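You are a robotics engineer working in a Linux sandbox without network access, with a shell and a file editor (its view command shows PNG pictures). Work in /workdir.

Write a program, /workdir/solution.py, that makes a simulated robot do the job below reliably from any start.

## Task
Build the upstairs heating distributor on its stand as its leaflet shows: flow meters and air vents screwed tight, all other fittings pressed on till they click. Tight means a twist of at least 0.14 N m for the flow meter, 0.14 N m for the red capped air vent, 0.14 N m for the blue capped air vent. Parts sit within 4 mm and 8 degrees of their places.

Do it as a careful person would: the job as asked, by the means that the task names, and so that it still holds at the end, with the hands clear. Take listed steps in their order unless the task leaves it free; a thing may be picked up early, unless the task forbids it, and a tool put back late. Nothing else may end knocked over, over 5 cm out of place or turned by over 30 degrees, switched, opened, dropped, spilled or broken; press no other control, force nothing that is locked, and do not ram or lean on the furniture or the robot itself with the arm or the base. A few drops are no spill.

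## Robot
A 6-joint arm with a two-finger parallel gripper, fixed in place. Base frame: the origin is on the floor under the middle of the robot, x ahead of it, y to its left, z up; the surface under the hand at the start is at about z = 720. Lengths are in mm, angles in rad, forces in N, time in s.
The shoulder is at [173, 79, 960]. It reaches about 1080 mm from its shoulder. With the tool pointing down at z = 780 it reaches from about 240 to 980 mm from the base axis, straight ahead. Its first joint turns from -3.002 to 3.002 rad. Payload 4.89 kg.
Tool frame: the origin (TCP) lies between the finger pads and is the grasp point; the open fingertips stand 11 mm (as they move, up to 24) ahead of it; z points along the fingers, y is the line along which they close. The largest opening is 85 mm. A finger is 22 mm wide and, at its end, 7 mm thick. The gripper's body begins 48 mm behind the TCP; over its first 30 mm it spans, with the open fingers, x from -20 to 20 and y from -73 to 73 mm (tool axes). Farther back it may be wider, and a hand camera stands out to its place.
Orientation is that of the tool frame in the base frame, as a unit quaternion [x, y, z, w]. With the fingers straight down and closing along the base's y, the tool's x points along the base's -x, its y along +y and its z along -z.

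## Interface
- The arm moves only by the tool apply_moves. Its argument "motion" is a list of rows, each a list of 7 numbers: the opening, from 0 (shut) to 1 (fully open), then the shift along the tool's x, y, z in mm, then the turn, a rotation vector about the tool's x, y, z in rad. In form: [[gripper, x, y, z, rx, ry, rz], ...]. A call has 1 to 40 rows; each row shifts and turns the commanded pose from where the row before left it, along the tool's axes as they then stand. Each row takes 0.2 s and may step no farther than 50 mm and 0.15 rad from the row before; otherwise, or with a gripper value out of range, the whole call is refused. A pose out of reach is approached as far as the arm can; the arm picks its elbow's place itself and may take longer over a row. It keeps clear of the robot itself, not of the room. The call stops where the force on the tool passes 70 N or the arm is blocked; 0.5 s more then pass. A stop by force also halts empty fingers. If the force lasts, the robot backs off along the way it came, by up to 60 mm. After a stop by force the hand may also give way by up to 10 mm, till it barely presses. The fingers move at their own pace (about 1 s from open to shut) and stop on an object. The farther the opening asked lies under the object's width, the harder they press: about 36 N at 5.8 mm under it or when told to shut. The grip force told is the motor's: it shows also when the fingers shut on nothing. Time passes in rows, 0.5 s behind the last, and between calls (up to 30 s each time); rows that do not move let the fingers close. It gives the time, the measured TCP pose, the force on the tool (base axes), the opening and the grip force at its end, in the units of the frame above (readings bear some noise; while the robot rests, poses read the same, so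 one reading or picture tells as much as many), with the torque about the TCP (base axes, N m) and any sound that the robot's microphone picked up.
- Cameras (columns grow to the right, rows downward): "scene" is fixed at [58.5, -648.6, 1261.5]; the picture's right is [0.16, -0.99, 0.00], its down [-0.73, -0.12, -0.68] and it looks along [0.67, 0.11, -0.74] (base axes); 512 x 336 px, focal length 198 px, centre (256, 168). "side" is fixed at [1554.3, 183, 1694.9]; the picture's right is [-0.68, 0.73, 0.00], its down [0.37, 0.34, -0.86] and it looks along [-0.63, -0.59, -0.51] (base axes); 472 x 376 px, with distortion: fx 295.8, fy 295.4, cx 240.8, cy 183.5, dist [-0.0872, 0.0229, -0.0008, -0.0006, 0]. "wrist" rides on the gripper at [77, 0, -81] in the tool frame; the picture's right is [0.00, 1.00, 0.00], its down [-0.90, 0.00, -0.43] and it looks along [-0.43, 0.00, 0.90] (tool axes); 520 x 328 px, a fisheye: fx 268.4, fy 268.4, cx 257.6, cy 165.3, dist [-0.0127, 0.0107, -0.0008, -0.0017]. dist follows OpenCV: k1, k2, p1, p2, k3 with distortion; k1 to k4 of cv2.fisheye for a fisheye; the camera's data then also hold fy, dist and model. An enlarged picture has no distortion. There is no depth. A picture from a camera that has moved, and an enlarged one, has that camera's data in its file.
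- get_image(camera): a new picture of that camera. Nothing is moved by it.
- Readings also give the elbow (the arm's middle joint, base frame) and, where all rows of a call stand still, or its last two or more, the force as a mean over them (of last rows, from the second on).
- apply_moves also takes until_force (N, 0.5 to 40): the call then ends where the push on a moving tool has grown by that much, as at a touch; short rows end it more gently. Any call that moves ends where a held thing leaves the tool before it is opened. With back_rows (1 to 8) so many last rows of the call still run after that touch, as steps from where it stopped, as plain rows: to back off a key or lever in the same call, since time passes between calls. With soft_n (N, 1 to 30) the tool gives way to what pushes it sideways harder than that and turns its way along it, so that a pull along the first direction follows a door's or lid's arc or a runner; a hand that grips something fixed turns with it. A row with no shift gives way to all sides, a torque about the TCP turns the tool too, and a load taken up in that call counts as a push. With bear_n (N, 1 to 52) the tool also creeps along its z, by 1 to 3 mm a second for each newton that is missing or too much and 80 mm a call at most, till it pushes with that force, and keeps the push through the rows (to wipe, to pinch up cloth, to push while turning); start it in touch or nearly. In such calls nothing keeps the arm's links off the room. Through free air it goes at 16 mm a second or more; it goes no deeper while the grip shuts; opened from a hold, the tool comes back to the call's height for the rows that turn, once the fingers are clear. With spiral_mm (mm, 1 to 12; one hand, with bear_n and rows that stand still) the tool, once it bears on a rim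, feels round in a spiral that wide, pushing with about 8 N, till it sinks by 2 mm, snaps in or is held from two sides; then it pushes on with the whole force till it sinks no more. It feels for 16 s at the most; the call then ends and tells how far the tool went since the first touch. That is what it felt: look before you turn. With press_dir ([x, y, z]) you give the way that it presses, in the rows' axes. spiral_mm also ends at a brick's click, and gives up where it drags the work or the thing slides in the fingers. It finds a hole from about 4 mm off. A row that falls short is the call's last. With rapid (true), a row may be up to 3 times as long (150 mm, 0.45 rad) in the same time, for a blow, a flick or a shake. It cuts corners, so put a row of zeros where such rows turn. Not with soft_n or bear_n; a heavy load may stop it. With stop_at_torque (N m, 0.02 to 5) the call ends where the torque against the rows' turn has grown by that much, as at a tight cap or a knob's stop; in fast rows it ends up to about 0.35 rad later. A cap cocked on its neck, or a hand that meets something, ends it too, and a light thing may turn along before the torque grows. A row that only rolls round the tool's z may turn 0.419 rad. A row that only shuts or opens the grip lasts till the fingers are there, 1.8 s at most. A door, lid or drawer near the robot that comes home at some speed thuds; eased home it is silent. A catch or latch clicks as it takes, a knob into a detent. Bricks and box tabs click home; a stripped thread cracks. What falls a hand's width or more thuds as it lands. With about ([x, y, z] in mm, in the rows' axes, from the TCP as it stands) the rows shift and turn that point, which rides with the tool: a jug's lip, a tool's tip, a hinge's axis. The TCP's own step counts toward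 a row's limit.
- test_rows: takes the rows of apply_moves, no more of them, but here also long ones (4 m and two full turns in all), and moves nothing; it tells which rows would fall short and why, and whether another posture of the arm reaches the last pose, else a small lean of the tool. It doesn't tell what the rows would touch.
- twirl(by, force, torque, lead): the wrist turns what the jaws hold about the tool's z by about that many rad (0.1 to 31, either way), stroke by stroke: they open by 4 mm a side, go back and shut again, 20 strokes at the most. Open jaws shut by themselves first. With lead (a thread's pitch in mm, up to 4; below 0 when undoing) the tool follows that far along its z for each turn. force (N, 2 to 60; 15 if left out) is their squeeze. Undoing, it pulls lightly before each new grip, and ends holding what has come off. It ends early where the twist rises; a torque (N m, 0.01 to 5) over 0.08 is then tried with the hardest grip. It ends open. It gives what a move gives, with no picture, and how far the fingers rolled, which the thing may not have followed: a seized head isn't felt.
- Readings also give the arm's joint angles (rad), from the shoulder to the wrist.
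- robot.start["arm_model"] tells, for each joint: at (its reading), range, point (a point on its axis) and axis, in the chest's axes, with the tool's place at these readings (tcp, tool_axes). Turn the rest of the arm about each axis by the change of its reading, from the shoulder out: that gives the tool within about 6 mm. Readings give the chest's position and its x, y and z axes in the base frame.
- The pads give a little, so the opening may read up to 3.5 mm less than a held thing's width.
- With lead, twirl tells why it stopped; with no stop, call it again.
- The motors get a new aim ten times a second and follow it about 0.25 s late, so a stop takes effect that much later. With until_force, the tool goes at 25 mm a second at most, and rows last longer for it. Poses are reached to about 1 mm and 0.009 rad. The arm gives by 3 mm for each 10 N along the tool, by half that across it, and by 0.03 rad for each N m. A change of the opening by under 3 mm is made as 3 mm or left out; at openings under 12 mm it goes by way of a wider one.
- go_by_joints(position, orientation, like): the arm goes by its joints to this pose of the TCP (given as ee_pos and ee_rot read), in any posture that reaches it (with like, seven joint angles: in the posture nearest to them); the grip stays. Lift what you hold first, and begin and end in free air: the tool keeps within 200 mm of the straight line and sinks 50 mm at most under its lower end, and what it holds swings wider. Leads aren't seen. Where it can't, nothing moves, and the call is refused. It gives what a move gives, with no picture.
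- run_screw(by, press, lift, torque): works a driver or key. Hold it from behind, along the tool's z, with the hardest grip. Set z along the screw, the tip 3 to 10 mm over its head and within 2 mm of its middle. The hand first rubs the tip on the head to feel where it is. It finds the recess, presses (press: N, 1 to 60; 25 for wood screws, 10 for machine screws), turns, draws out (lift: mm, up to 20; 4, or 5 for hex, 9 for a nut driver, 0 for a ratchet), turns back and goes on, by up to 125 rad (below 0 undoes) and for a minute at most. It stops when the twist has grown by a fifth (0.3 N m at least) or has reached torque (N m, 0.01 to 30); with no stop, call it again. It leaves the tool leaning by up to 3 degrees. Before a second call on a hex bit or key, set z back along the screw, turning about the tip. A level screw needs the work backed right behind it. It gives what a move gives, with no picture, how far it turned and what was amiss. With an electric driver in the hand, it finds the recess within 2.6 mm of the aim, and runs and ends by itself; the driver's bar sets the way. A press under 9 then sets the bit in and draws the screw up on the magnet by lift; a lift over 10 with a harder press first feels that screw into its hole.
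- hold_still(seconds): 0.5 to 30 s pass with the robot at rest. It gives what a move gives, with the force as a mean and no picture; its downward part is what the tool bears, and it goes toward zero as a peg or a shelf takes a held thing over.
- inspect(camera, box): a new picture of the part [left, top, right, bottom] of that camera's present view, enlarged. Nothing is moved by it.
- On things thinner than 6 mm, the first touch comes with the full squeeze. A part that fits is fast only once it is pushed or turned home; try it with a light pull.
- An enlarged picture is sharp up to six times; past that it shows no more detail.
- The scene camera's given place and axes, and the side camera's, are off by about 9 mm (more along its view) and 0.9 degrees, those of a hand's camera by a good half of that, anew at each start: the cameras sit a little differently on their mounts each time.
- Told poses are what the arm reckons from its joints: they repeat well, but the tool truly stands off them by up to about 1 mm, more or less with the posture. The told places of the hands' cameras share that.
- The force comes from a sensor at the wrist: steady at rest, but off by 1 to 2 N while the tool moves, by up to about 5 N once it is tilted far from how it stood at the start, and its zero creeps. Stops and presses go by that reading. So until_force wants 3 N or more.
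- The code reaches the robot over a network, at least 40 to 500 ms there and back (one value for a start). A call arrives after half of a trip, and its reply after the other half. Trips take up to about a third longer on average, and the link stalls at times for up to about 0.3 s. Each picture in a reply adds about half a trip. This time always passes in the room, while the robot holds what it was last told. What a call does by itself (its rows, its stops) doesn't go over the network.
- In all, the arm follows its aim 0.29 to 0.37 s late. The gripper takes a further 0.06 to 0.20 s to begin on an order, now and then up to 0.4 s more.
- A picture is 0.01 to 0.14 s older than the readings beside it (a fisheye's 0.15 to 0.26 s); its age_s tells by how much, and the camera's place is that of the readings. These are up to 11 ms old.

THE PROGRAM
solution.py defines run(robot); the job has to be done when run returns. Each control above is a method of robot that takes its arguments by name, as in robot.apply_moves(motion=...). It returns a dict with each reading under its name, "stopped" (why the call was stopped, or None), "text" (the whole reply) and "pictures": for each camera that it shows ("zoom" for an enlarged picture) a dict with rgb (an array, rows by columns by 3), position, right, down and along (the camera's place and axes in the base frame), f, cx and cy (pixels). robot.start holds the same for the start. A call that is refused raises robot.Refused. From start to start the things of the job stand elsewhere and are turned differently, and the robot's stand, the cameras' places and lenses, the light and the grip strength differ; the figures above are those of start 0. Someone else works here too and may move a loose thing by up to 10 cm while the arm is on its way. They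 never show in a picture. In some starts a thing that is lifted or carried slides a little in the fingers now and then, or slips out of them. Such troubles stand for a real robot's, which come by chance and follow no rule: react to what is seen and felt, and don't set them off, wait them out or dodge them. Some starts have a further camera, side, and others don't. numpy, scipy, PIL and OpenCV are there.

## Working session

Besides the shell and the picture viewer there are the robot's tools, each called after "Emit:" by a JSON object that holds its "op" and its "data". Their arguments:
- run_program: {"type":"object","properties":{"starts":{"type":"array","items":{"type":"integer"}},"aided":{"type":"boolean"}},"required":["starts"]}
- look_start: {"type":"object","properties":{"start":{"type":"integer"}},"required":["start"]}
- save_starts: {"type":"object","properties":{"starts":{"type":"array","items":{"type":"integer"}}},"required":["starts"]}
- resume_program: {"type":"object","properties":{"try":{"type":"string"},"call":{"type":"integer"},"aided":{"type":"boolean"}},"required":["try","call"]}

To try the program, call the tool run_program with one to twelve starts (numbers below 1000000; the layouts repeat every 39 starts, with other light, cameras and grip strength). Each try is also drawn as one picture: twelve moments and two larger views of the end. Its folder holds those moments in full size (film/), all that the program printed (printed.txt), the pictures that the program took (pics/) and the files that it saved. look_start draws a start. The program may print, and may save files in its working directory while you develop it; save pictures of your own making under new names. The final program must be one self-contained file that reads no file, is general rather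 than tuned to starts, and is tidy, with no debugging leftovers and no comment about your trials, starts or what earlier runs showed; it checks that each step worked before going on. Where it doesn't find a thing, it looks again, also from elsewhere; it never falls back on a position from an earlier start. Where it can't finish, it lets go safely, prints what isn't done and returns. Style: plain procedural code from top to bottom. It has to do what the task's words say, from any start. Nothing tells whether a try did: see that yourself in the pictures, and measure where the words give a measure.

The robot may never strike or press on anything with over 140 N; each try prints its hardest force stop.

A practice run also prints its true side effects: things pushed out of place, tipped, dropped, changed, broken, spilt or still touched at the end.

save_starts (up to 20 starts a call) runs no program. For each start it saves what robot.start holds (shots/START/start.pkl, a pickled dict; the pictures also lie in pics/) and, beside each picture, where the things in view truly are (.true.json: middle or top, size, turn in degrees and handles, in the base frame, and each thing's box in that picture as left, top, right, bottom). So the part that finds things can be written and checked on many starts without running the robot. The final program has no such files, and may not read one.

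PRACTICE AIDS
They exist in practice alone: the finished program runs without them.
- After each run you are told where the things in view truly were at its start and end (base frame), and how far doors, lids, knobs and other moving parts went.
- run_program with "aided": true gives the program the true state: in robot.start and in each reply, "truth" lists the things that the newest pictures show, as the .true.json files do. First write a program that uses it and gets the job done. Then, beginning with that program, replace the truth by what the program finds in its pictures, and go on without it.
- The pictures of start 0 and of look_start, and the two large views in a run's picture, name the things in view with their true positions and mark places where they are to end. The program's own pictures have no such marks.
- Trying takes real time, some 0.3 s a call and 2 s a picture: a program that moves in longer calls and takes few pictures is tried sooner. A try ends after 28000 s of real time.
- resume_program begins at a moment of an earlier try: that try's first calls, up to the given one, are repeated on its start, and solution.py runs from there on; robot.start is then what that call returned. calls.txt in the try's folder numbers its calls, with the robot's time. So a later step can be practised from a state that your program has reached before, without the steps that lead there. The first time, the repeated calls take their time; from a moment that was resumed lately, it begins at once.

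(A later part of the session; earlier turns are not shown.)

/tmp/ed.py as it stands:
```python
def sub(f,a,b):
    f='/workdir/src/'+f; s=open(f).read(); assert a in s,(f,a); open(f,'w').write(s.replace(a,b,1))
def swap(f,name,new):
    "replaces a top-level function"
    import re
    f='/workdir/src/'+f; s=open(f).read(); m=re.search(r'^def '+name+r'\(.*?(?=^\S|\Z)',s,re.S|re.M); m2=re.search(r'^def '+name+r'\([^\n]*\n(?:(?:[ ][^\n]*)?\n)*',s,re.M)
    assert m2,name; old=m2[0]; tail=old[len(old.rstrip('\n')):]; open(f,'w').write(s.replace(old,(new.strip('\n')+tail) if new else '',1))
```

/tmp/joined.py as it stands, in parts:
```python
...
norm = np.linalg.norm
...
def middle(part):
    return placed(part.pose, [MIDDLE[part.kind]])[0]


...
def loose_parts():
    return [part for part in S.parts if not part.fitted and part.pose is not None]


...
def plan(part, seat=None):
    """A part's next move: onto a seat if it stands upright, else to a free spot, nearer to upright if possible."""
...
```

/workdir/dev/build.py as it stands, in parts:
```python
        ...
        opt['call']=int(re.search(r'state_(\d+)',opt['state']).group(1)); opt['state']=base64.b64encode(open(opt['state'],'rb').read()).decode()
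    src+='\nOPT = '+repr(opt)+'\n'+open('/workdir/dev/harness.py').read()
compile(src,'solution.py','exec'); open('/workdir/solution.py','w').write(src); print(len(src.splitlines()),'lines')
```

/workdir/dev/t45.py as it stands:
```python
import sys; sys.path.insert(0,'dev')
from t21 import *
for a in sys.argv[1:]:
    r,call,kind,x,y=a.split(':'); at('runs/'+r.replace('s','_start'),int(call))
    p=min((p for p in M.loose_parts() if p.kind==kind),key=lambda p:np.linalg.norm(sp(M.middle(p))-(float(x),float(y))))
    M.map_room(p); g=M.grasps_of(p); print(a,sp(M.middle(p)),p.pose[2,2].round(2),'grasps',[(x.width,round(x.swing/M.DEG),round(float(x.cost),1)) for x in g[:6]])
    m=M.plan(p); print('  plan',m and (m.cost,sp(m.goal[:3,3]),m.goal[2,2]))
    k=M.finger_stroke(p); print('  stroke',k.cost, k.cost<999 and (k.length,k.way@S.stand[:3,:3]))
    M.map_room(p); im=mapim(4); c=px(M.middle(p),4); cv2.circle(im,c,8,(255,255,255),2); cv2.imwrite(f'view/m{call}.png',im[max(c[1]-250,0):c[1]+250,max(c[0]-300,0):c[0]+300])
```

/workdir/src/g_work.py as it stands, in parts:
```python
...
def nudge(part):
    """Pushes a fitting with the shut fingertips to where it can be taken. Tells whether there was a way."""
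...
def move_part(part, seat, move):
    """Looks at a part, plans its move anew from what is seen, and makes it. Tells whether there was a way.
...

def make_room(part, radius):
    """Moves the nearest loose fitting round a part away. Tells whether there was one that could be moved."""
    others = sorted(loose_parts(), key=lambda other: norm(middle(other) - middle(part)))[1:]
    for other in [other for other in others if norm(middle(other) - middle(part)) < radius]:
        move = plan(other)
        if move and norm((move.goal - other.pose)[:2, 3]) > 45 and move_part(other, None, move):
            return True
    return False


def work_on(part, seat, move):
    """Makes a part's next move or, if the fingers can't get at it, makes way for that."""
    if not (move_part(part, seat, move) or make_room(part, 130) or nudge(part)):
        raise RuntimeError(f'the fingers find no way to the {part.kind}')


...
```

View /workdir/view/a.png

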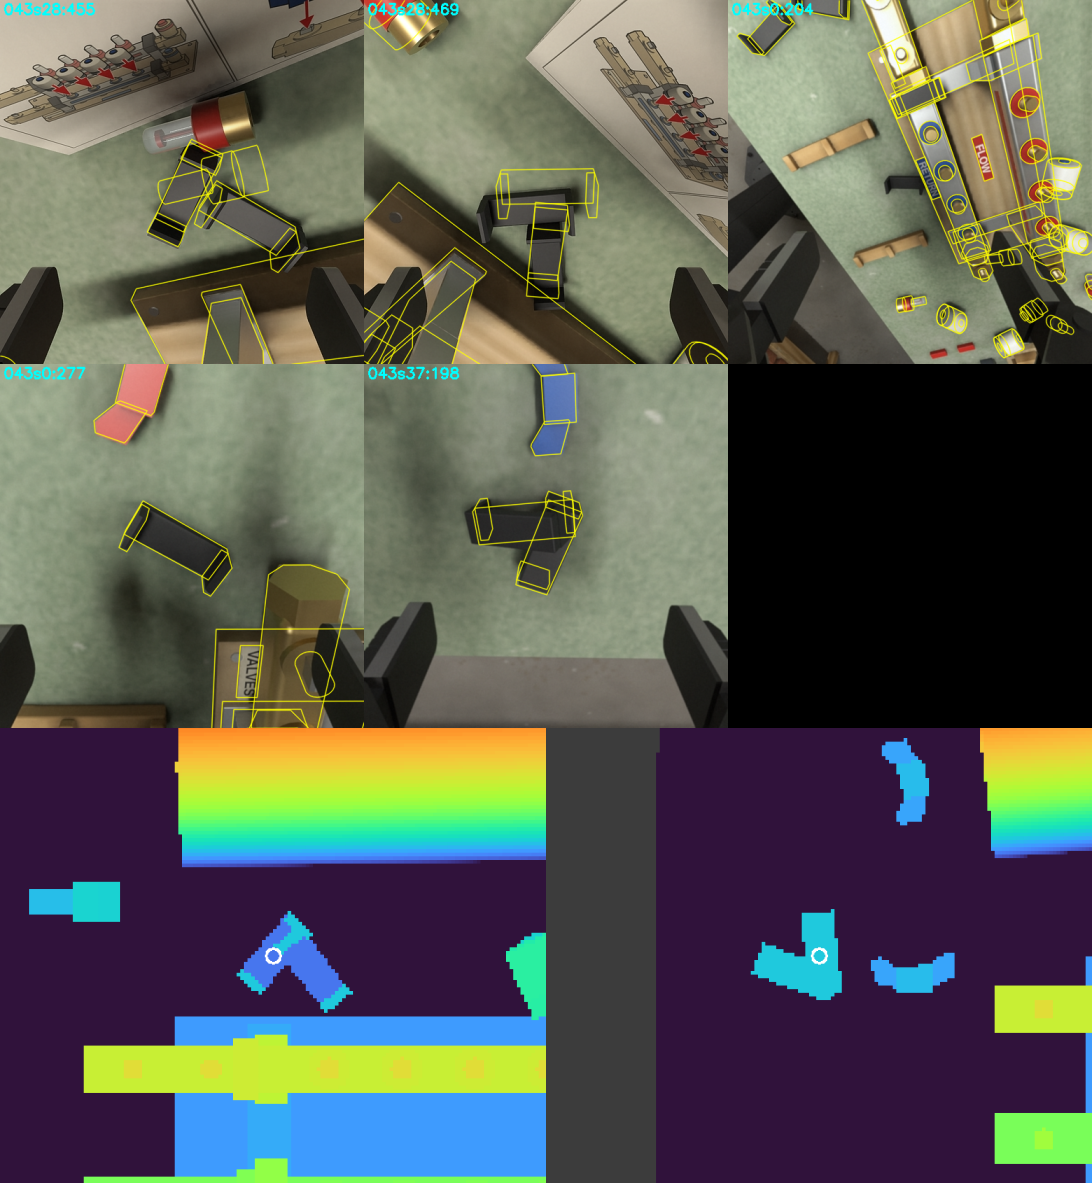

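```bash
cd /workdir && cat > /tmp/e.py <<'EOF'
import sys; sys.path.insert(0,'/workdir/dev')
from ed import *
swap('g_work.py','make_room','''
def around(part, radius):
    """A loose part and the others within a radius of it, the nearest first."""
    parts = sorted(loose_parts(), key=lambda other: norm(middle(other) - middle(part)))
    return [other for other in parts if norm(middle(other) - middle(part)) < radius]


def make_room(part, radius):
    """Moves the nearest loose fitting round a part away. Tells whether there was one that could be moved."""
    for other in around(part, radius)[1:]:
        move = plan(other)
        if move and norm((move.goal - other.pose)[:2, 3]) > 45 and move_part(other, None, move):
            return True
    return False
''')
sub('g_work.py','make_room(part, 130) or nudge(part)):','make_room(part, 130) or any(map(nudge, around(part, 60)))):')
EOF
python /tmp/e.py; python dev/t45.py 043s28:472:clip:-60:130 043s37:198:clip:-400:70; for s in 5 14 20 33 25; do echo "#### $s"; python dev/tv.py runs/043_start$s 230 | grep -v -E "TEST DROP|left the fingers|False" | cut -c1-190 | uniq | grep -v clip | head -40; done
```

```text
043s28:472:clip:-60:130 [-86. 114.] -1.0 grasps []
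  plan None
  stroke 49.498926109396656 (np.int64(30), array([ 0.97, -0.26,  0.  ]))
043s37:198:clip:-400:70 [-380.   70.] 1.0 grasps []
  plan None
  stroke 16.222712951446358 (np.int64(30), array([ 0.5 , -0.87,  0.  ]))
#### 5
 w54.5 ^-1.2
  253 blue dial to spot c11.1 w 37.5 16 sw0 pitch 0 from [-381.9 64.1] to [-340. 10.] ^-0.2 w37.5 ^0.1
= 313 blue handle
  315 blue handle to spot c15.8 w 54 16 sw38 pitch 90 from [-472.8 44.7] to [-400. 90.] ^-0.2 w54.1 ^-0.3
  327 blue handle final c1.4 w 54 16 sw0 pitch 0 from [-400.4 89.6] to [-209.9 -46.] ^0.5 w54.1
= 584 red handle
  586 red handle to spot c15.6 w 54 16 sw52 pitch 90 from [-383.2 -79.2] to [-380. -80.] ^0.4 w54.1 ^-0.5
  598 red handle final c0.4 w 54 16 sw0 pitch 0 from [-380.8 -80.3] to [-211.1 44.] ^-0.3 w54.1
  611 !!! search red handle (array([-281.8, -67.6, 12.]), 'red handle: no truth')
  613 red handle final c3.1 w 19 16 sw0 pitch 0 from [-282. -66.9] to [-211.1 44.] ^0.3 w18.9 ^2.2 heard: snap STOP ^1.1
= 625 blue dial
  627 blue dial final c0.4 w 37.5 16 sw0 pitch 0 from [-340. 10.2] to [-155.9 -45.7] ^-0.7 w38.0
  640 !!! search blue dial (array([-219.3, -10.4, 16.9]), 'blue dial: no truth')
  644 red dial to spot c11.1 w 37.5 16 sw0 pitch 0 from [-283.5 93.2] to [-340. 80.] ^-0.2 w37.5 ^-0.2
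  656 !!! Setback: the fingers find no way to the blue dial.
  659 !!! Setback: the fingers find no way to the blue dial.
  662 blue dial to spot c68.7 w 37.5 16 sw68 pitch 64 from [-219.8 -10.] to [-338.1 -7.6] ^0.4 w37.5 ^-0.5
  674 blue dial to spot c12.0 w 37.5 16 sw30 pitch 64 from [-343.2 -17.6] to [-340. -20.] ^-0.3 w37.3 ^-2.4
  686 blue dial to spot c26.5 w 37.5 16 sw165 pitch 180 from [-335.9 -12.7] to [-336.5 -32.8] ^0.1 w37.5 ^-0.7
  698 blue dial to spot c12.0 w 37.5 16 sw30 pitch 64 from [-337.7 -33.5] to [-340. -30.] ^0.4 w37.5 [705 fumble/bring/travel LEFT]
  710 !!! search blue dial (array([-310.4, 15.9, 14.]), 'blue dial: no truth')
  712 blue dial to spot c26.6 w 37.5 16 sw165 pitch 180 from [-311.1 15.5] to [-336.5 -32.8] ^-0.0 w37.5 ^-0.4
  724 blue dial to spot c12.0 w 37.5 16 sw30 pitch 64 from [-337.1 -33.] to [-340. -30.] ^-0.2 w37.5 ^1.6
  736 blue dial final c0.2 w 37.5 16 sw0 pitch 0 from [-339.8 -29.8] to [-155.9 -45.7] ^0.2 w37.5 ^4.9 heard: snap ^-0.6
= 748 red dial
  750 red dial final c0.2 w 37.5 16 sw0 pitch 0 from [-340.1 79.9] to [-157.1 44.3] ^-0.6 w38.0
  763 !!! search red dial (array([-382.6, 149.9, 14.]), 'red dial: no truth')
  765 red dial to spot c26.5 w 37.5 16 sw165 pitch 180 from [-383.3 149.7] to [-402.9 133.4] ^0.4 w37.3 ^-0.2
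  777 red dial to spot c12.2 w 37.5 16 sw38 pitch 64 from [-403.9 134.6] to [-390. 120.] ^0.0 w37.5 ^0.8
  789 red dial final c0.2 w 37.5 16 sw0 pitch 0 from [-389.5 120.3] to [-157.1 44.3] ^0.6 w37.5 ^12.9 spiral37.5  [-1.1, -0.3, -7.2] SANK heard: snap STOP ^-0.1
= 802 blue handle
  803 !!! Not done. Still to be put on: blue vent, red vent, meter, meter, meter, meter, actuator, actuator, actuator, actuator, blue handle
  803 !!! filled 9 t 1654.4 cpu 140 wall 1780
#### 14
 ^0.3 heard: snap ^-1.0
= 349 blue handle
  351 blue handle to spot c16.0 w 54 16 sw38 pitch 90 from [-381. 216.6] to [-400. 180.] ^-0.2 w54.0 ^0.2
  363 blue handle final c1.4 w 54 16 sw0 pitch 0 from [-400.4 180.9] to [-210.6 -44.9] ^-0.5 w54.0
  376 !!! search blue handle (array([-440.9, 227.4, 9.5]), 'blue handle: no truth')
  378 blue handle to spot c33.0 w 54 16 sw90 pitch 90 from [-440.4 228.1] to [-401. 192.] ^0.2 w54.0 ^-0.1
  390 blue handle to spot c15.9 w 54 16 sw38 pitch 90 from [-399.9 180.9] to [-400. 180.] ^0.0 w54.0 ^0.2
  402 blue handle final c1.4 w 54 16 sw0 pitch 0 from [-401.2 180.1] to [-210.6 -44.9] ^0.2 w54.0 ^1.9 heard: snap ^-1.1
= 414 red handle
  416 red handle to spot c15.6 w 54 16 sw38 pitch 90 from [-346.6 92.3] to [-340. 40.] ^-0.3 w54.0 ^0.4
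  428 red handle final c0.3 w 54 16 sw0 pitch 0 from [-339.5 40.3] to [-210.2 43.7] ^-0.2 w54.0
  441 !!! search red handle (array([-477.9, -106.5, 9.5]), 'red handle: no truth')
  443 red handle to spot c15.8 w 54 16 sw52 pitch 90 from [-478.3 -105.8] to [-400. -90.] ^0.1 w46.0 heard: thud heard: thud w69.9
  449 !!! Setback: the fingers did not shut on the red handle as they should.
  498 !!! search red handle (array([451.1, -137.9, 9.5]), 'red handle: no truth')
  502 red vent to spot c16.3 w 30 16 sw60 pitch 90 from [411.8 -109.2] to [410. 120.] ^-0.4 w30.0 ^-1.3
  516 meter to spot c40.8 w 58 16 sw112 pitch 90 from [373.4 -176.2] to [26.5 -136.1] ^-0.7 w58.0 heard: thud stopped in row 6: the held t [523 fumble/bring/travel LEFT]
  528 !!! search meter (array([303.1, -221.9, 13.]), 'meter: [-1.3 1.2 0.] yaw -63.0 vs 24 tilt 91 vs 90')
  532 actuator to spot c32.3 w 40 16 sw98 pitch 90 from [448.8 -22.5] to [382.2 235.7] ^0.0 w39.5 ^-0.3
  545 red handle c 52.3 30 [-0.7 -0.7] toolz [0.4 -0.4] [455.8 -147.8] 999 axis [0. 0.] ^-0.4
  550  to [434.7 -169.]
  598 !!! search red handle (array([458.4, -150.8, 9.5]), 'red handle: no truth')
  600 !!! Setback: the fingers find no way to the red handle.
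  603 !!! Setback: the fingers find no way to the red handle.
  606 !!! Setback: the fingers find no way to the red handle.
= 606 blue dial
  609 blue dial final c0.3 w 37.5 16 sw0 pitch 0 from [-421.7 -234.4] to [-156.6 -44.9] ^0.1 w38.0
  622 !!! search blue dial (array([-350.8, -192.4, 14.]), 'blue dial: no truth')
  624 blue dial final c0.4 w 37.5 16 sw0 pitch 0 from [-351.3 -192.4] to [-156.6 -44.9] ^-0.4 w38.0 ^5.1 heard: snap ^0.4
= 636 red dial
  638 red dial final c0.5 w 37.5 16 sw0 pitch 0 from [-332.1 -257.2] to [-156.2 44.2] ^-0.5 w37.2
  651 !!! search red dial (array([-197.2, -224.3, 16.9]), 'red dial: no truth')
  653 red dial to spot c12.0 w 37.5 16 sw30 pitch 64 from [-196.7 -224.2] to [-190. -180.] ^-0.5 w37.6 ^1.5
  665 red dial final c0.3 w 37.5 16 sw0 pitch 0 from [-189.5 -180.5] to [-156.2 44.2] ^-0.2 w38.0 ^11.6 spiral38.0  [-0.4, 0.2, -6.4] SANK heard: snap STOP ^0.5
= 678 red handle
  681 red handle c 52.3 30 [0.7 -0.7] toolz [0.4 -0.4] [456.6 -147.8] 1000 axis [0. 0.] ^-0.1
  686  to [477.9 -168.9]
  735 !!! search red handle (array([458.2, -138.5, 9.5]), 'red handle: no truth')
  738 red handle c 51.4 30 [0.7 -0.7] toolz [0.4 -0.4] [456.8 -148.1] 1000 axis [1. 0.3] ^-0.8
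  743  to [478. -169.3]
#### 20
  293 red handle to spot c33.2 w 54 16 sw75 pitch 90 from [-391.1 -16.4] to [-328.7 34.] ^0.2 w54.0 ^-0.2
  333 red dial to spot c11.4 w 37.5 16 sw0 pitch 0 from [-315.4 -132.9] to [-330. -70.] ^0.0 w37.5 ^-0.6
= 381 blue handle
  383 blue handle final c1.4 w 54 16 sw0 pitch 0 from [349.8 271.7] to [-210.2 -45.6] ^-0.3 w46.5 w70.3
  389 !!! Setback: the fingers did not shut on the blue handle as they should.
  394 !!! search blue handle (array([428.2, 263. , 12.]), 'blue handle: no truth')
  396 blue handle final c5.3 w 19 16 sw15 pitch 0 from [428. 261.5] to [-210.2 -45.6] ^0.7 w18.8 ^1.6 heard: snap ^0.1
= 408 red handle
  410 red handle to spot c15.5 w 54 16 sw38 pitch 90 from [-339.8 30.1] to [-340. 30.] ^0.0 w54.0 ^-0.2
  422 red handle final c0.3 w 54 16 sw0 pitch 0 from [-341.5 30.7] to [-208.9 43.9] ^-0.3 w54.0
  435 !!! search red handle (array([-403.7, 92.3, 9.5]), 'red handle: no truth')
  437 red handle to spot c21.0 w 54 9 sw60 pitch 90 from [-406.3 94.] to [-360. 70.] ^0.1 w46.5 stopped in row 1: the held thing left the tool; the commanded pose is now the measured one [44
  443 !!! Setback: the fingers did not shut on the red handle as they should.
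  448 !!! search red handle (array([-395.1, 90.6, 9.5]), 'red handle: no truth')
  450 red handle to spot c19.8 w 54 16 sw60 pitch 90 from [-395.2 89.9] to [-360. 70.] ^0.1 w54.0 ^1.3
  462 red handle final c0.3 w 54 16 sw0 pitch 0 from [-360.5 71.1] to [-208.9 43.9] ^-0.4 w54.0 ^2.2 heard: snap ^-1.3
= 474 blue dial
  476 blue dial final c0.2 w 37.5 16 sw0 pitch 0 from [-400. 160.2] to [-156.2 -45.5] ^-0.3 w37.5
  489 !!! search blue dial (array([-431.8, 141.3, 16.9]), 'blue dial: no truth')
  491 blue dial to spot c15.2 w 37.5 16 sw52 pitch 90 from [-435.5 143.9] to [-390. 110.] ^0.5 w37.5 ^-4.7
  503 blue dial to spot c26.3 w 37.5 16 sw165 pitch 180 from [-389.8 110.8] to [-389.4 109.4] ^-0.0 w37.5 ^0.1
  515 blue dial to spot c12.2 w 37.5 16 sw30 pitch 64 from [-396.8 107.] to [-380. 100.] ^-0.4 w37.5 ^0.5
  527 blue dial final c0.4 w 37.5 16 sw0 pitch 0 from [-380.7 100.2] to [-156.2 -45.5] ^0.1 w38.1 ^4.4 heard: snap ^-0.3
= 539 red dial
  541 red dial final c0.4 w 37.5 16 sw0 pitch 0 from [-330.1 -69.3] to [-154.9 44.1] ^-0.8 w38.1
= 798 red dial
  799 !!! Not done. Still to be put on: blue vent, red vent, meter, meter, meter, meter, actuator, actuator, actuator, actuator, red dial
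  799 !!! filled 9 t 1698.4 cpu 150 wall 1775
#### 33
 ^1.2 heard: snap STOP ^0.1
= 284 blue handle
  286 blue handle to spot c32.9 w 54 16 sw90 pitch 90 from [-375. 102.9] to [-350.2 -76.9] ^-0.3 w54.0 ^-0.2
  298 blue handle to spot c15.6 w 54 16 sw52 pitch 90 from [-360.7 -69.1] to [-390. -120.] ^0.6 w54.0 ^0.0
  310 blue handle final c1.4 w 54 16 sw0 pitch 0 from [-390.4 -119.6] to [-210.1 -45.4] ^-0.6 w54.0
  323 !!! search blue handle (array([-395.4, 1.5, 9.5]), 'blue handle: no truth')
  325 blue handle to spot c16.2 w 54 16 sw52 pitch 90 from [-396.1 0.7] to [-400. -50.] ^-0.5 w54.0 ^-0.4
  337 blue handle final c1.4 w 54 16 sw0 pitch 0 from [-400. -50.2] to [-210.1 -45.4] ^0.2 w54.0 ^1.6 ^-2.1 heard: snap STOP ^0.4
= 353 red handle
  355 red handle to spot c32.5 w 54 16 sw90 pitch 90 from [-321.1 13.2] to [-344.4 -61.2] ^-0.5 w54.0 ^-0.3
  367 red handle to spot c16.3 w 54 16 sw45 pitch 90 from [-340. -49.9] to [-340. -50.] ^-0.3 w54.0 ^0.2
  379 red handle final c0.2 w 54 16 sw0 pitch 0 from [-339.8 -50.2] to [-211.4 44.2] ^-0.2 w54.0
  392 !!! search red handle (array([-359.3, -6. , 9.5]), 'red handle: no truth')
  394 red handle to spot c15.3 w 54 16 sw52 pitch 90 from [-359.4 -6.2] to [-350. -10.] ^-0.6 w54.0 ^0.4
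  406 red handle final c0.4 w 54 16 sw0 pitch 0 from [-349.8 -10.4] to [-211.4 44.2] ^-0.3 w54.0 ^2.3 heard: snap ^-0.3
= 418 blue dial
  420 blue dial final c0.4 w 37.5 16 sw0 pitch 0 from [-285.9 -248.3] to [-156.1 -45.3] ^0.2 w38.0
= 681 red dial
  683 red dial final c0.8 w 37.5 16 sw15 pitch 0 from [-265.4 87.3] to [-157.4 44.4] ^-0.0 w38.0
  696 !!! search red dial (array([-310.6, 76.1, 16.9]), 'red dial: no truth')
  698 red dial to spot c12.2 w 37.5 16 sw22 pitch 64 from [-310.2 76.1] to [-340. 30.] ^-0.3 w37.6 ^0.5
  710 red dial final c0.2 w 37.5 16 sw0 pitch 0 from [-339.3 30.8] to [-157.4 44.4] ^-0.8 w38.0 ^5.6 heard: snap ^1.0
= 722 blue dial
  723 !!! Not done. Still to be put on: blue vent, red vent, meter, meter, meter, meter, actuator, actuator, actuator, actuator, blue dial
  723 !!! filled 9 t 1539.5 cpu 129 wall 1569
#### 25
 ^-0.0 w54.8 ^0.1
= 263 blue handle
  265 blue handle to spot c34.8 w 16 16 sw82 pitch 90 from [-398.3 217.8] to [-398.2 158.8] ^0.2 w16.5 ^0.0
  277 blue handle to spot c15.7 w 54 16 sw52 pitch 90 from [-390.5 151.] to [-390. 150.] ^-0.1 w54.1 ^0.2
  289 blue handle final c1.4 w 54 16 sw0 pitch 0 from [-390.8 150.3] to [-210.7 -45.1] ^-0.0 w54.1
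  302 !!! search blue handle (array([-341.8, 115.9, 12.]), 'blue handle: no truth')
  304 blue handle final c2.0 w 54 16 sw7 pitch 0 from [-342.7 115.2] to [-210.7 -45.1] ^-0.0 w54.1 ^2.0 heard: snap ^-0.3
= 316 red handle
  318 red handle to spot c15.5 w 54 16 sw38 pitch 90 from [-339.2 49.1] to [-340. 50.] ^0.1 w54.1 ^0.5
  330 red handle final c0.3 w 54 16 sw0 pitch 0 from [-340.5 50.5] to [-211.4 44.8] ^0.4 w54.1
  343 !!! search red handle (array([-369.6, 82.6, 9.5]), 'red handle: no truth')
  345 red handle to spot c16.0 w 54 16 sw60 pitch 90 from [-370.2 82.3] to [-360. 80.] ^0.8 w54.1 ^-0.2
  357 red handle final c0.4 w 54 16 sw0 pitch 0 from [-360.8 80.] to [-211.4 44.8] ^0.1 w54.1 ^2.6 heard: snap ^-1.4
= 369 blue dial
  371 blue dial final c5.9 w 37.5 16 sw7 pitch 0 from [-226.1 120.9] to [-156.7 -45.2] ^-0.2 w38.0
  384 !!! search blue dial (array([-293.2, -78.4, 16.9]), 'blue dial: no truth')
  386 blue dial to spot c23.4 w 37.5 16 sw52 pitch 64 from [-293.9 -79.] to [-340. 10.] ^0.3 w37.6 ^1.8
  398 blue dial final c0.3 w 37.5 16 sw0 pitch 0 from [-340.4 8.] to [-156.7 -45.2] ^0.1 w37.6 ^4.9 heard: snap ^0.2
= 410 red dial
  412 red dial final c0.2 w 37.5 16 sw0 pitch 0 from [-329.6 -87.4] to [-157.4 44.8] ^0.2 w38.0
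  425 !!! search red dial (array([-340.3, -95.3, 16.9]), 'red dial: no truth')
  427 red dial to spot c13.2 w 37.5 16 sw52 pitch 64 from [-340.5 -95.9] to [-340. -60.] ^0.3 w37.6 ^1.5
  439 red dial final c0.0 w 37.5 16 sw0 pitch 0 from [-340.1 -60.1] to [-157.4 44.8] ^0.5 w38.0 ^4.9 heard: snap ^0.1
  452 !!! filled 10 t 1059.9 cpu 112 wall 1025
```

```bash
cd /workdir && wc -l src/*.py && cat dev/build.py && awk 'length>120{print FILENAME": "FNR}' src/*.py; ls runs | tail -5
```

```text
  244 src/a_model.py
  194 src/b_space.py
  495 src/c_vision.py
  156 src/d_motion.py
  292 src/e_plan.py
  157 src/f_find.py
  348 src/g_work.py
 1886 total
# build.py [final] [state=FILE] [pre=CODE] [code=CODE]
import sys,glob,base64,re
src=''.join(open(f).read() for f in sorted(glob.glob('/workdir/src/*.py')))
if 'final' not in sys.argv:
    opt=dict(a.split('=',1) for a in sys.argv[1:])
    if 'state' in opt:
        opt['call']=int(re.search(r'state_(\d+)',opt['state']).group(1)); opt['state']=base64.b64encode(open(opt['state'],'rb').read()).decode()
    src+='\nOPT = '+repr(opt)+'\n'+open('/workdir/dev/harness.py').read()
compile(src,'solution.py','exec'); open('/workdir/solution.py','w').write(src); print(len(src.splitlines()),'lines')
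src/b_space.py: 38
043_start25
043_start28
043_start33
043_start37
043_start5
```

```bash
cd /workdir && cat src/a_model.py src/b_space.py
```

```text
"""Builds the upstairs heating distributor on its stand, in the order of its leaflet.

The wrist camera surveys the table, finds the stand, the bars and the fittings and maps what stands in the way.
A fitting that lies on its side is first stood up on a free spot. It is then taken from above and pressed on
till it clicks, or screwed on till it is tight. What lies out of reach is raked in with the return bar, what is
hemmed in is pushed clear, and what is dropped or moved is looked for again.

Lengths are in mm; poses are 4 x 4 matrices in the base frame.
"""
import time
from itertools import combinations, product
from types import SimpleNamespace

import cv2
import numpy as np
from scipy.optimize import least_squares
from scipy.spatial.transform import Rotation

S = SimpleNamespace()       # the robot, its last readings and all that is known about the table
TOP = 720.                  # height of the table
UP = np.array([0., 0., 1.])
DEG = np.pi / 180
inv = np.linalg.inv
norm = np.linalg.norm


# ---------------------------------------------------------------------------------------------- poses and shapes

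def frame(x=0., y=0., z=0., yaw=0., pitch=0., roll=0.):
    """A pose, or an array of poses if the arguments are arrays."""
    x, y, z, yaw, pitch, roll = np.broadcast_arrays(x, y, z, yaw, pitch, roll)
    turns = Rotation.from_euler('ZYX', np.stack([yaw, pitch, roll], -1).reshape(-1, 3))
    pose = np.zeros(x.shape + (4, 4))
    pose[..., :3, :3] = turns.as_matrix().reshape(x.shape + (3, 3))
    pose[..., :, 3] = np.stack([x, y, z, np.ones(x.shape)], -1)
    return pose


def placed(pose, points):
    """Points given in a pose's own axes, brought into the axes that the pose is given in."""
    return np.asarray(points, float) @ np.swapaxes(pose[..., :3, :3], -1, -2) + pose[..., None, :3, 3]


def unit(vector):
    return vector / norm(vector, axis=-1, keepdims=True)


def ramp(value, low, high):
    return np.clip((value - low) / (high - low), 0, 1)


def turn_between(a, b):
    return Rotation.from_matrix(a[:3, :3].T @ b[:3, :3]).as_rotvec()


# A shape is a list of convex solids, each one given as its corners and its paint.
GREEN, RED, BLUE, BRASS, WHITE, GREY, BLACK, ANY = range(8)


def block(xs, ys, zs, paint):
    return np.array(list(product(xs, ys, zs)), float), paint


def drum(radius, zs, paint, x=0.):
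    rim = np.arange(24) * 15 * DEG
    return np.array([(x + radius * np.cos(a), radius * np.sin(a), z) for z in zs for a in rim]), paint


def rod(xs, radius, sides, turn):
    """A brass prism along a bar's axis."""
    rim = np.arange(sides) * 2 * np.pi / sides + turn
    return np.array([(x, radius * np.cos(a), 16 + radius * np.sin(a)) for x in xs for a in rim]), BRASS


def stand_shape():
    shape = [block((-180, 180), (-80, 80), (0, 12), BRASS),
             block((-35, 35), (4.75, 19.25), (12, 12.3), RED), block((-35, 35), (-78.25, -63.75), (12, 12.3), BLUE),
             block((-177, -133), (-66, -52), (12, 12.3), WHITE)]
    for side in (-1, 1):
        shape += [block((103 * side, 129 * side), (-75, 75), (12, 15), ANY),
                  block((105 * side, 125 * side), (-67.5, -22.5), (15, 57), ANY),
                  block((105 * side, 125 * side), (22.5, 67.5), (15, 89), ANY)]
    return shape


def bar_shape(paint, stud):
    """A bar. Its first eight solids are the rings and studs of its ports."""
    shape = [drum(13, (32, 34), paint, x) for x in PORTS] + [drum(stud, (34, 46), BRASS, x) for x in PORTS]
    shape += [block((-125, 125), (-16, 16), (0, 32), ANY)]
    shape += [rod(xs, 17.3, 8, np.pi / 8) for xs in ((-242, -139), (139, 174))]
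    shape += [rod(xs, 20.5, 6, 0) for xs in ((-139, -126), (126, 139))]
    return shape + [drum(6, (32, 46), BRASS, x) for x in (VENT_X, DIAL_X, HANDLE_X)]


def bar_as_seen(kind):
    """A bar's shape with the outlets under it and the stripes on its sides."""
    return (SHAPES[kind] + [drum(9, (-12, 0), BRASS, x) for x in PORTS]
            + [block((-92.5, 92.5), (16 * side, 16.3 * side), (10.5, 21.5), SHAPES[kind][0][1]) for side in (-1, 1)])


def vent_shape(paint):
    return [drum(13, (0, 13.5), BRASS), drum(15, (13.5, 31), BRASS), drum(15, (31, 39), paint),
            drum(14.5, (39, 43), BRASS), drum(7.5, (43, 50), paint)]


def dial_shape(paint):
    return [drum(12, (0, 14), ANY), drum(18.75, (14, 27.5), paint), drum(17, (27.5, 28), WHITE)]


def handle_shape(paint):
    wing = ((11, 3), (27, 8.4), (27, 22.2), (22, 24), (11, 16))
    wings = [(np.array([(x, y * side, z) for x in (-4.5, 4.5) for y, z in wing]), paint) for side in (-1, 1)]
    return [block((-9.5, 9.5), (-11, 11), (0, 16), paint)] + wings


# The stand's x runs from the valve ends to the vents, its y from the return bar to the flow bar. A bar's origin
# is under the middle of its tube. A fitting's origin is the middle of its foot, and its z is up once it is on;
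# a dial's x runs along its needle.
PORTS, VENT_X, DIAL_X, HANDLE_X = (-75, -25, 25, 75), 157, -156, -210
STAND = stand_shape()
SHAPES = {
    'flow bar': bar_shape(RED, 6.2),
    'return bar': bar_shape(BLUE, 7.5),
    'clip': [block((-10, 10), (-27.5, 27.5), (17, 23), BLACK), block((-10, 10), (-27.5, -23), (0, 17), BLACK),
             block((-10, 10), (23, 27.5), (0, 17), BLACK)],
    'red vent': vent_shape(RED),
    'blue vent': vent_shape(BLUE),
    'meter': [drum(12.5, (0, 13.5), BRASS), drum(13, (13.5, 30), RED), drum(7, (30, 58), ANY)],
    'actuator': [drum(19.5, (0, 13.5), GREY), drum(20, (13.5, 47), WHITE), drum(18, (47, 49), WHITE),
                 drum(6.5, (49, 51.5), BLUE), drum(19.5, (0, .2), WHITE), drum(8, (0, .1), ANY)],
    'red handle': handle_shape(RED),
    'blue handle': handle_shape(BLUE),
    'red dial': dial_shape(RED),
    'blue dial': dial_shape(BLUE),
}
CORNERS = {kind: np.vstack([corners for corners, _ in shape]) for kind, shape in SHAPES.items()}
MIDDLE = {kind: (corners.min(0) + corners.max(0)) / 2 for kind, corners in CORNERS.items()}

# The leaflet's steps. Each seat is: what goes there, on which bar (or on the stand), and its pose there.
STEPS = [
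    [('flow bar', None, frame(0, 45, 62)), ('return bar', None, frame(0, -45, 29.5))],
    [('clip', bar, frame(x, 0, 16.5)) for bar in ('return bar', 'flow bar') for x in (-114.3, 114.3)],
    [('blue vent', 'return bar', frame(VENT_X, 0, 34)), ('red vent', 'flow bar', frame(VENT_X, 0, 34))]
    + [('meter', 'flow bar', frame(x, 0, 34)) for x in PORTS],
    [('actuator', 'return bar', frame(x, 0, 34)) for x in PORTS],
    [('blue handle', 'return bar', frame(HANDLE_X, 0, 34, np.pi / 2)),
     ('red handle', 'flow bar', frame(HANDLE_X, 0, 34, np.pi / 2)),
     ('blue dial', 'return bar', frame(DIAL_X, 0, 34, 131 * DEG)),
     ('red dial', 'flow bar', frame(DIAL_X, 0, 34, 131 * DEG))],
]
SEATS = [seat for step in STEPS for seat in step]


def family(kind):
    return kind.split()[-1]


def resting(kind, x, y, yaw, pitch, level=TOP):
    """The pose of a part that rests on a level with its middle over x, y, pitched about its own y."""
    pose = frame(yaw=yaw, pitch=pitch)
    pose[..., :3, 3] -= placed(pose, [MIDDLE[kind]])[..., 0, :]
    pose[..., 0, 3] += x
    pose[..., 1, 3] += y
    pose[..., 2, 3] += level - placed(pose, CORNERS[kind])[..., 2].min(-1)
    return pose


def levelled(pose):
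    """The level pose at the same place whose x has the same heading."""
    return frame(*pose[:3, 3], np.arctan2(pose[1, 0], pose[0, 0]))


def rolled(pose):
    """Whether a bar at this pose has rolled over."""
    return pose[2, 2] < .92


def middle(part):
    return placed(part.pose, [MIDDLE[part.kind]])[0]


def distance_out(points):
    """How far each point is from the arm's first axis."""
    return norm((points - SHOULDER)[..., :2], axis=-1)


def level_under(points):
    """The height of the table, or of the stand's board, under each point."""
    return TOP + 12 * (abs(placed(inv(S.stand), points)[..., :2]) < (180, 80)).all(-1)


def loose_parts():
    return [part for part in S.parts if not part.fitted and part.pose is not None]


def seat_pose(seat):
    """Where a seat is, by the measured pose of its bar once that lies on the stand."""
    _, carrier, pose = seat
    for bar, (_, _, on_stand) in zip(S.parts, STEPS[0]):
        if bar.kind == carrier:
            return (bar.pose if bar.fitted else S.stand @ on_stand) @ pose
    return S.stand @ pose


def is_filled(seat):
    return any(part.fitted and norm((part.pose - seat_pose(seat))[:3, 3]) < 10 for part in S.parts)


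def solids_of(shape, pose):
    return [(placed(pose, corners), paint) for corners, paint in shape]


def top_of(solid):
    return solid[0][:, 2].max()


def known_solids(*but):
    """The stand and the parts whose places are known, but for some, in the base frame."""
    solids = solids_of(STAND, S.stand)
    for part in S.parts:
        if part.pose is not None and not any(part is other for other in (S.held, *but)):
            solids += solids_of(SHAPES[part.kind], part.pose)
    return solids


def planned_solids(seats):
    return [solid for seat in seats for solid in solids_of(SHAPES[seat[0]], seat_pose(seat))]


def finger_reach(width):
    """How far the fingertips stand ahead of the TCP at an opening."""
    return np.sqrt(57.5 ** 2 - (width / 2 - 5.5) ** 2) - 33


def hand_shape(width):
    """What the wrist camera sees of the hand, in the tool's axes."""
    tip, pad = finger_reach(width), width / 2
    shape = [block((-21, 21), (-38, 38), (-62, -48), ANY), drum(39, (-100, -60), ANY)]
    for side in (-1, 1):
        shape += [block((-11.5, 11.5), (side * pad, side * (pad + 9)), (tip - 38, tip), ANY),
                  block((-14, 14), (side * pad, side * (pad + 33)), (tip - 60, tip - 36), ANY),
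                  (np.array([(x, side * y, z) for x in (-21, 21) for y, z in
                             ((pad, tip - 38), (pad + 15, tip - 40), (35, -64), (8, -64))]), ANY)]
    return shape


# ------------------------------------------------------------------------------------------- arm and free space

SHOULDER = np.array([60., 0., 960.])
UPPER_ARM, FOREARM, WRIST_ASIDE, WRIST_AHEAD, HAND = 425, 392, 134, 100, 242
DOWN = frame(pitch=np.pi)
LENS = frame(77, 0, -81.5, np.pi / 2, 0, -25.476 * DEG)     # the wrist camera in the tool's axes
CELL = 2.5
HEADINGS = (-1.83, 1.3)                                     # beyond these the arm meets the robot's own mast
LEVELS = np.r_[0:300:4, 300:420:10]
LEVEL_AT = np.searchsorted(LEVELS, np.arange(420), 'right') - 1


def posture_of(tool):
    """The arm's heading, the reach and rise of the forearm's end, and the wrist's pitch, tilt and roll."""
    x, y, z = np.moveaxis(tool[..., :3, 3] - HAND * tool[..., :3, 2] - SHOULDER, -1, 0)
    reach = np.sqrt(np.maximum(x ** 2 + y ** 2 - WRIST_ASIDE ** 2, 1))
    heading = np.arctan2(y, x) - np.arctan2(WRIST_ASIDE, reach)
    turn = inv(frame(yaw=heading)) @ tool
    pitch, tilt = np.arctan2(-turn[..., 0, 2], -turn[..., 2, 2]), np.arcsin(turn[..., 1, 2].clip(-1, 1))
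    roll = np.arctan2(turn[..., 1, 0], turn[..., 1, 1])
    reach, rise = reach - WRIST_AHEAD * np.cos(pitch), z + WRIST_AHEAD * np.sin(pitch)
    return np.stack([heading, reach, rise, pitch, tilt, roll], -1)


def tool_at(posture):
    heading, reach, rise, pitch, tilt, roll = np.moveaxis(posture, -1, 0)
    return (frame(*SHOULDER, heading) @ frame(reach, WRIST_ASIDE, rise, 0, pitch) @ frame(WRIST_AHEAD, roll=tilt)
            @ DOWN @ frame(z=HAND, yaw=roll))


def span_of(posture):
    return np.hypot(posture[..., 1], posture[..., 2])


def within_reach(posture):
    """Whether the arm can take a posture, clear of its own column (wider low down) and with the hand off the forearm."""
    heading, reach, rise, pitch, tilt, roll = np.moveaxis(posture, -1, 0)
    clear = reach > np.interp(rise, (-120, 0, 150, 250), (400, 250, 250, 150))
    clear &= tilt / DEG > -55 - 13 * np.sin(roll - 65 * DEG) ** 2
    return (clear & (span_of(posture) < 813) & (np.maximum(abs(pitch), tilt) < 68 * DEG)
            & (heading == heading.clip(*HEADINGS)) & (abs(roll) < 2.95))


def arm_balls(posture):
    """Balls that cover the links from the upper arm to the wrist: their middles and radii."""
    heading, reach, rise = np.moveaxis(posture[..., :3], -1, 0)
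    span = span_of(posture).clip(100, UPPER_ARM + FOREARM)
    slope = np.arctan2(rise, reach) + np.arccos((span ** 2 + UPPER_ARM ** 2 - FOREARM ** 2) / (2 * span * UPPER_ARM))
    elbow = UPPER_ARM * np.stack([np.cos(slope), 0 * slope, np.sin(slope)], -1)[..., None, :]
    wrist = np.stack([reach, 0 * reach, rise], -1)[..., None, :]
    aside, share = np.array([0, 1., 0]), np.linspace(0, 1, 13)[:, None]
    middles = [elbow * (.4 + .6 * share) + 138 * aside, elbow * share[11:] + 138 * aside, elbow + 70 * aside,
               elbow + 1.07 * (wrist - elbow) * share + 7 * aside, wrist + 170 * share[3::3] * aside]
    radii = np.repeat([58, 90, 70, 66, 50], [13, 2, 1, 13, 4])
    return placed(frame(*SHOULDER, heading), np.concatenate(middles, -2)), radii


def hand_balls(width):
    """Balls that cover the hand at an opening, in the tool's axes. The first eight are the fingertips' corners."""
    tip, pad = finger_reach(width), width / 2
    finger = [(10.5, pad + y, tip - .5, 0) for y in (.5, 6.5)]
    finger += [(x, pad + 4, tip - z, 4) for x in (2.5, 7) for z in (4, 12, 20, 28)]
    finger += [(5, pad + 7, tip - 37, 9), (6, pad + 24, tip - 49, 10.5), (12, pad + 4, tip - 48, 9), (11, 12, -58, 10),
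               (11, 30, -58, 10), (4, 49 + width / 12, -58, 16), (4, 46 + width / 12, -78, 16)]
    body = [(27 * np.cos(a), 27 * np.sin(a), -72, 13) for a in np.arange(8) * np.pi / 4]
    body += [(0, 0, -z, 42) for z in (102, 135, 170)] + [(0, 0, -205, 48), (0, 0, -HAND, 52), (0, 0, -280, 48)]
    body += [(85, 0, -88, 26), (55, 0, -97, 20), (-42, 0, -67, 15), (-42, 0, -93, 15)]
    return np.array([(x * i, y * j, z, r) for x, y, z, r in finger for i in (-1, 1) for j in (-1, 1)] + body)


def load_points(kind):
    """Points round a part, in its own axes."""
    low, high = CORNERS[kind].min(0), CORNERS[kind].max(0)
    return np.array(list(product(*[np.linspace(a, b, int((b - a) / 18) + 2) for a, b in zip(low, high)])))


def lay_grid():
    """Lays the maps' grid over the table, round the stand."""
    S.map_pose = S.stand @ frame(-650, -450)
    x, y = np.meshgrid(np.arange(0, 1400, CELL), np.arange(0, 950, CELL))
    S.grid = placed(S.map_pose, np.dstack([x, y, 0 * x]))
    S.clutter, S.leaflets, S.heights = np.zeros(x.shape, np.float32), np.zeros(x.shape, np.float32), None


def on_map(points):
    return (points[..., :2] - S.map_pose[:2, 3]) @ S.map_pose[:2, :2] / CELL


def cells_of(points):
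    """Row and column of the maps under each point."""
    cells = np.rint(on_map(points)).astype(int)
    return cells[..., 1].clip(0, S.grid.shape[0] - 1), cells[..., 0].clip(0, S.grid.shape[1] - 1)


def fill(image, points, value):
    hull = cv2.convexHull(np.round(np.clip(points, -9000, 9000) * 16).astype(np.int32))
    cv2.fillConvexPoly(image, hull, value, cv2.LINE_8, 4)


def height_map(solids):
    heights = np.zeros_like(S.clutter)
    for corners, _ in sorted(solids, key=top_of):
        fill(heights, on_map(corners), corners[:, 2].max() - TOP)
    return heights


def gap_to(mask):
    """Each cell's distance from a mask."""
    return CELL * cv2.distanceTransform((~mask).astype(np.uint8), cv2.DIST_L2, 5).clip(0, 400)


def map_room(*but, planned=()):
    """Works out, level by level, how far each point over the table is from all that stands on it, but some parts."""
    heights = np.max([S.clutter, S.leaflets, height_map([*known_solids(*but), *planned])], 0)
    if np.array_equal(heights, S.heights):
        return
    S.heights, S.room = heights, np.zeros((len(LEVELS),) + heights.shape, np.uint8)
    aside, top = np.full(heights.shape, 999, np.float32), np.zeros_like(heights)
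    for index, level in enumerate(LEVELS):
        beside = gap_to(heights > level)
        below = np.sqrt(aside ** 2 + (level - top).clip(0) ** 2)
        aside, top = np.where(beside <= below, beside, aside), np.where(beside <= below, level + np.float32(2), top)
        S.room[index] = np.minimum(2 * np.minimum(beside, below), 255)


def room_at(points):
    height = points[..., 2] - TOP
    room = S.room[(LEVEL_AT[height.clip(0, 419).astype(int)],) + cells_of(points)] / 2
    return np.maximum(room, height - S.heights.max())


def off_table(tools, width):
    """Whether the hand stays off the table at each pose; the fingertips may come closest."""
    hand = hand_balls(width)
    heights = placed(tools, hand[:, :3])[..., 2] - TOP - hand[:, 3]
    return (heights.min(-1) > 2.5) & (heights[..., 40:].min(-1) > 6)


def clearance(tools, width, load=None):
    """How far the arm, the hand and a load stay from all else at each pose; -99 where the arm can't be."""
    posture, hand = posture_of(tools), hand_balls(width)
    links, radii = arm_balls(posture)
    middles = placed(tools, hand[:, :3])
    own_column = distance_out(middles) - hand[:, 3] - 230
    gaps = [room_at(links) - radii, links[..., 2] - TOP - radii - 10, own_column,
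            room_at(middles) - hand[:, 3], (middles[..., 2] - TOP - hand[:, 3])[..., 40:]]
    if load is not None:
        gaps.append(room_at(placed(tools, load)))
    return np.where(within_reach(posture) & off_table(tools, width), np.concatenate(gaps, -1).min(-1), -99)


def shunned(tools):
    """For each pose, how many setbacks there were at about that place with the tool turned about like that."""
    return sum((norm((tools - pose)[:, :2, 3], axis=1) < 30) & (norm((tools - pose)[:, :3, :3], axis=(1, 2)) < .45)
               for pose in S.setbacks)


def in_steps(postures, shift, turn):
    """Tool poses along a chain of postures, in steps no longer than the given shift and turn."""
    poses = []
    for a, b in zip(postures, postures[1:]):
        probe = tool_at(np.linspace(a, b, 13))
        shifts = norm(np.diff(probe[:, :3, 3], axis=0), axis=1)
        turns = Rotation.from_matrix((inv(probe[:-1]) @ probe[1:])[:, :3, :3]).magnitude()
        count = int(12 * max(shifts.max() / shift, turns.max() / turn)) + 1
        poses.append(tool_at(np.linspace(a, b, count + 1)[1:]))
    return np.concatenate(poses)


def route(start, goal, width, load):
    """The lowest chain of postures from one pose to another that keeps well clear of everything, or None."""
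    ends = posture_of(np.array([start, goal]))
    best, chosen = -np.inf, None
    for lift in (None, 0, 30, 60, 100, 150, 210, 280, 360):
        chain = ends
        if lift is not None:
            raised = ends.copy()
            raised[:, 2] = min(ends[:, 2].max() + lift, 520)
            raised[:, 1] = np.minimum(raised[:, 1], np.sqrt(808 ** 2 - raised[:, 2] ** 2))
            chain = np.array([ends[0], *raised, ends[1]])
        poses = np.concatenate([[start], in_steps(chain, 12, .07)])
        gaps = clearance(poses, width, load)
        lowest = placed(poses, hand_balls(width)[:8, :3] if load is None else load)[..., 2].min(-1) - TOP
        gaps = np.minimum(gaps, lowest - 12)
        away = [norm(poses[:, :3, 3] - poses[end, :3, 3], axis=1) for end in (0, -1)]
        wanted = np.minimum(18, np.minimum(gaps[0] + away[0] / 5, gaps[-1] + away[1] / 5) - 3)
        least = np.clip(min(gaps[0], gaps[-1]) - 2, -3, 3)
        if (gaps - wanted).min() > best and (gaps > np.minimum(wanted, least)).all():
            best, chosen = (gaps - wanted).min(), chain
        if best >= 0:
            break
    return chosen
```

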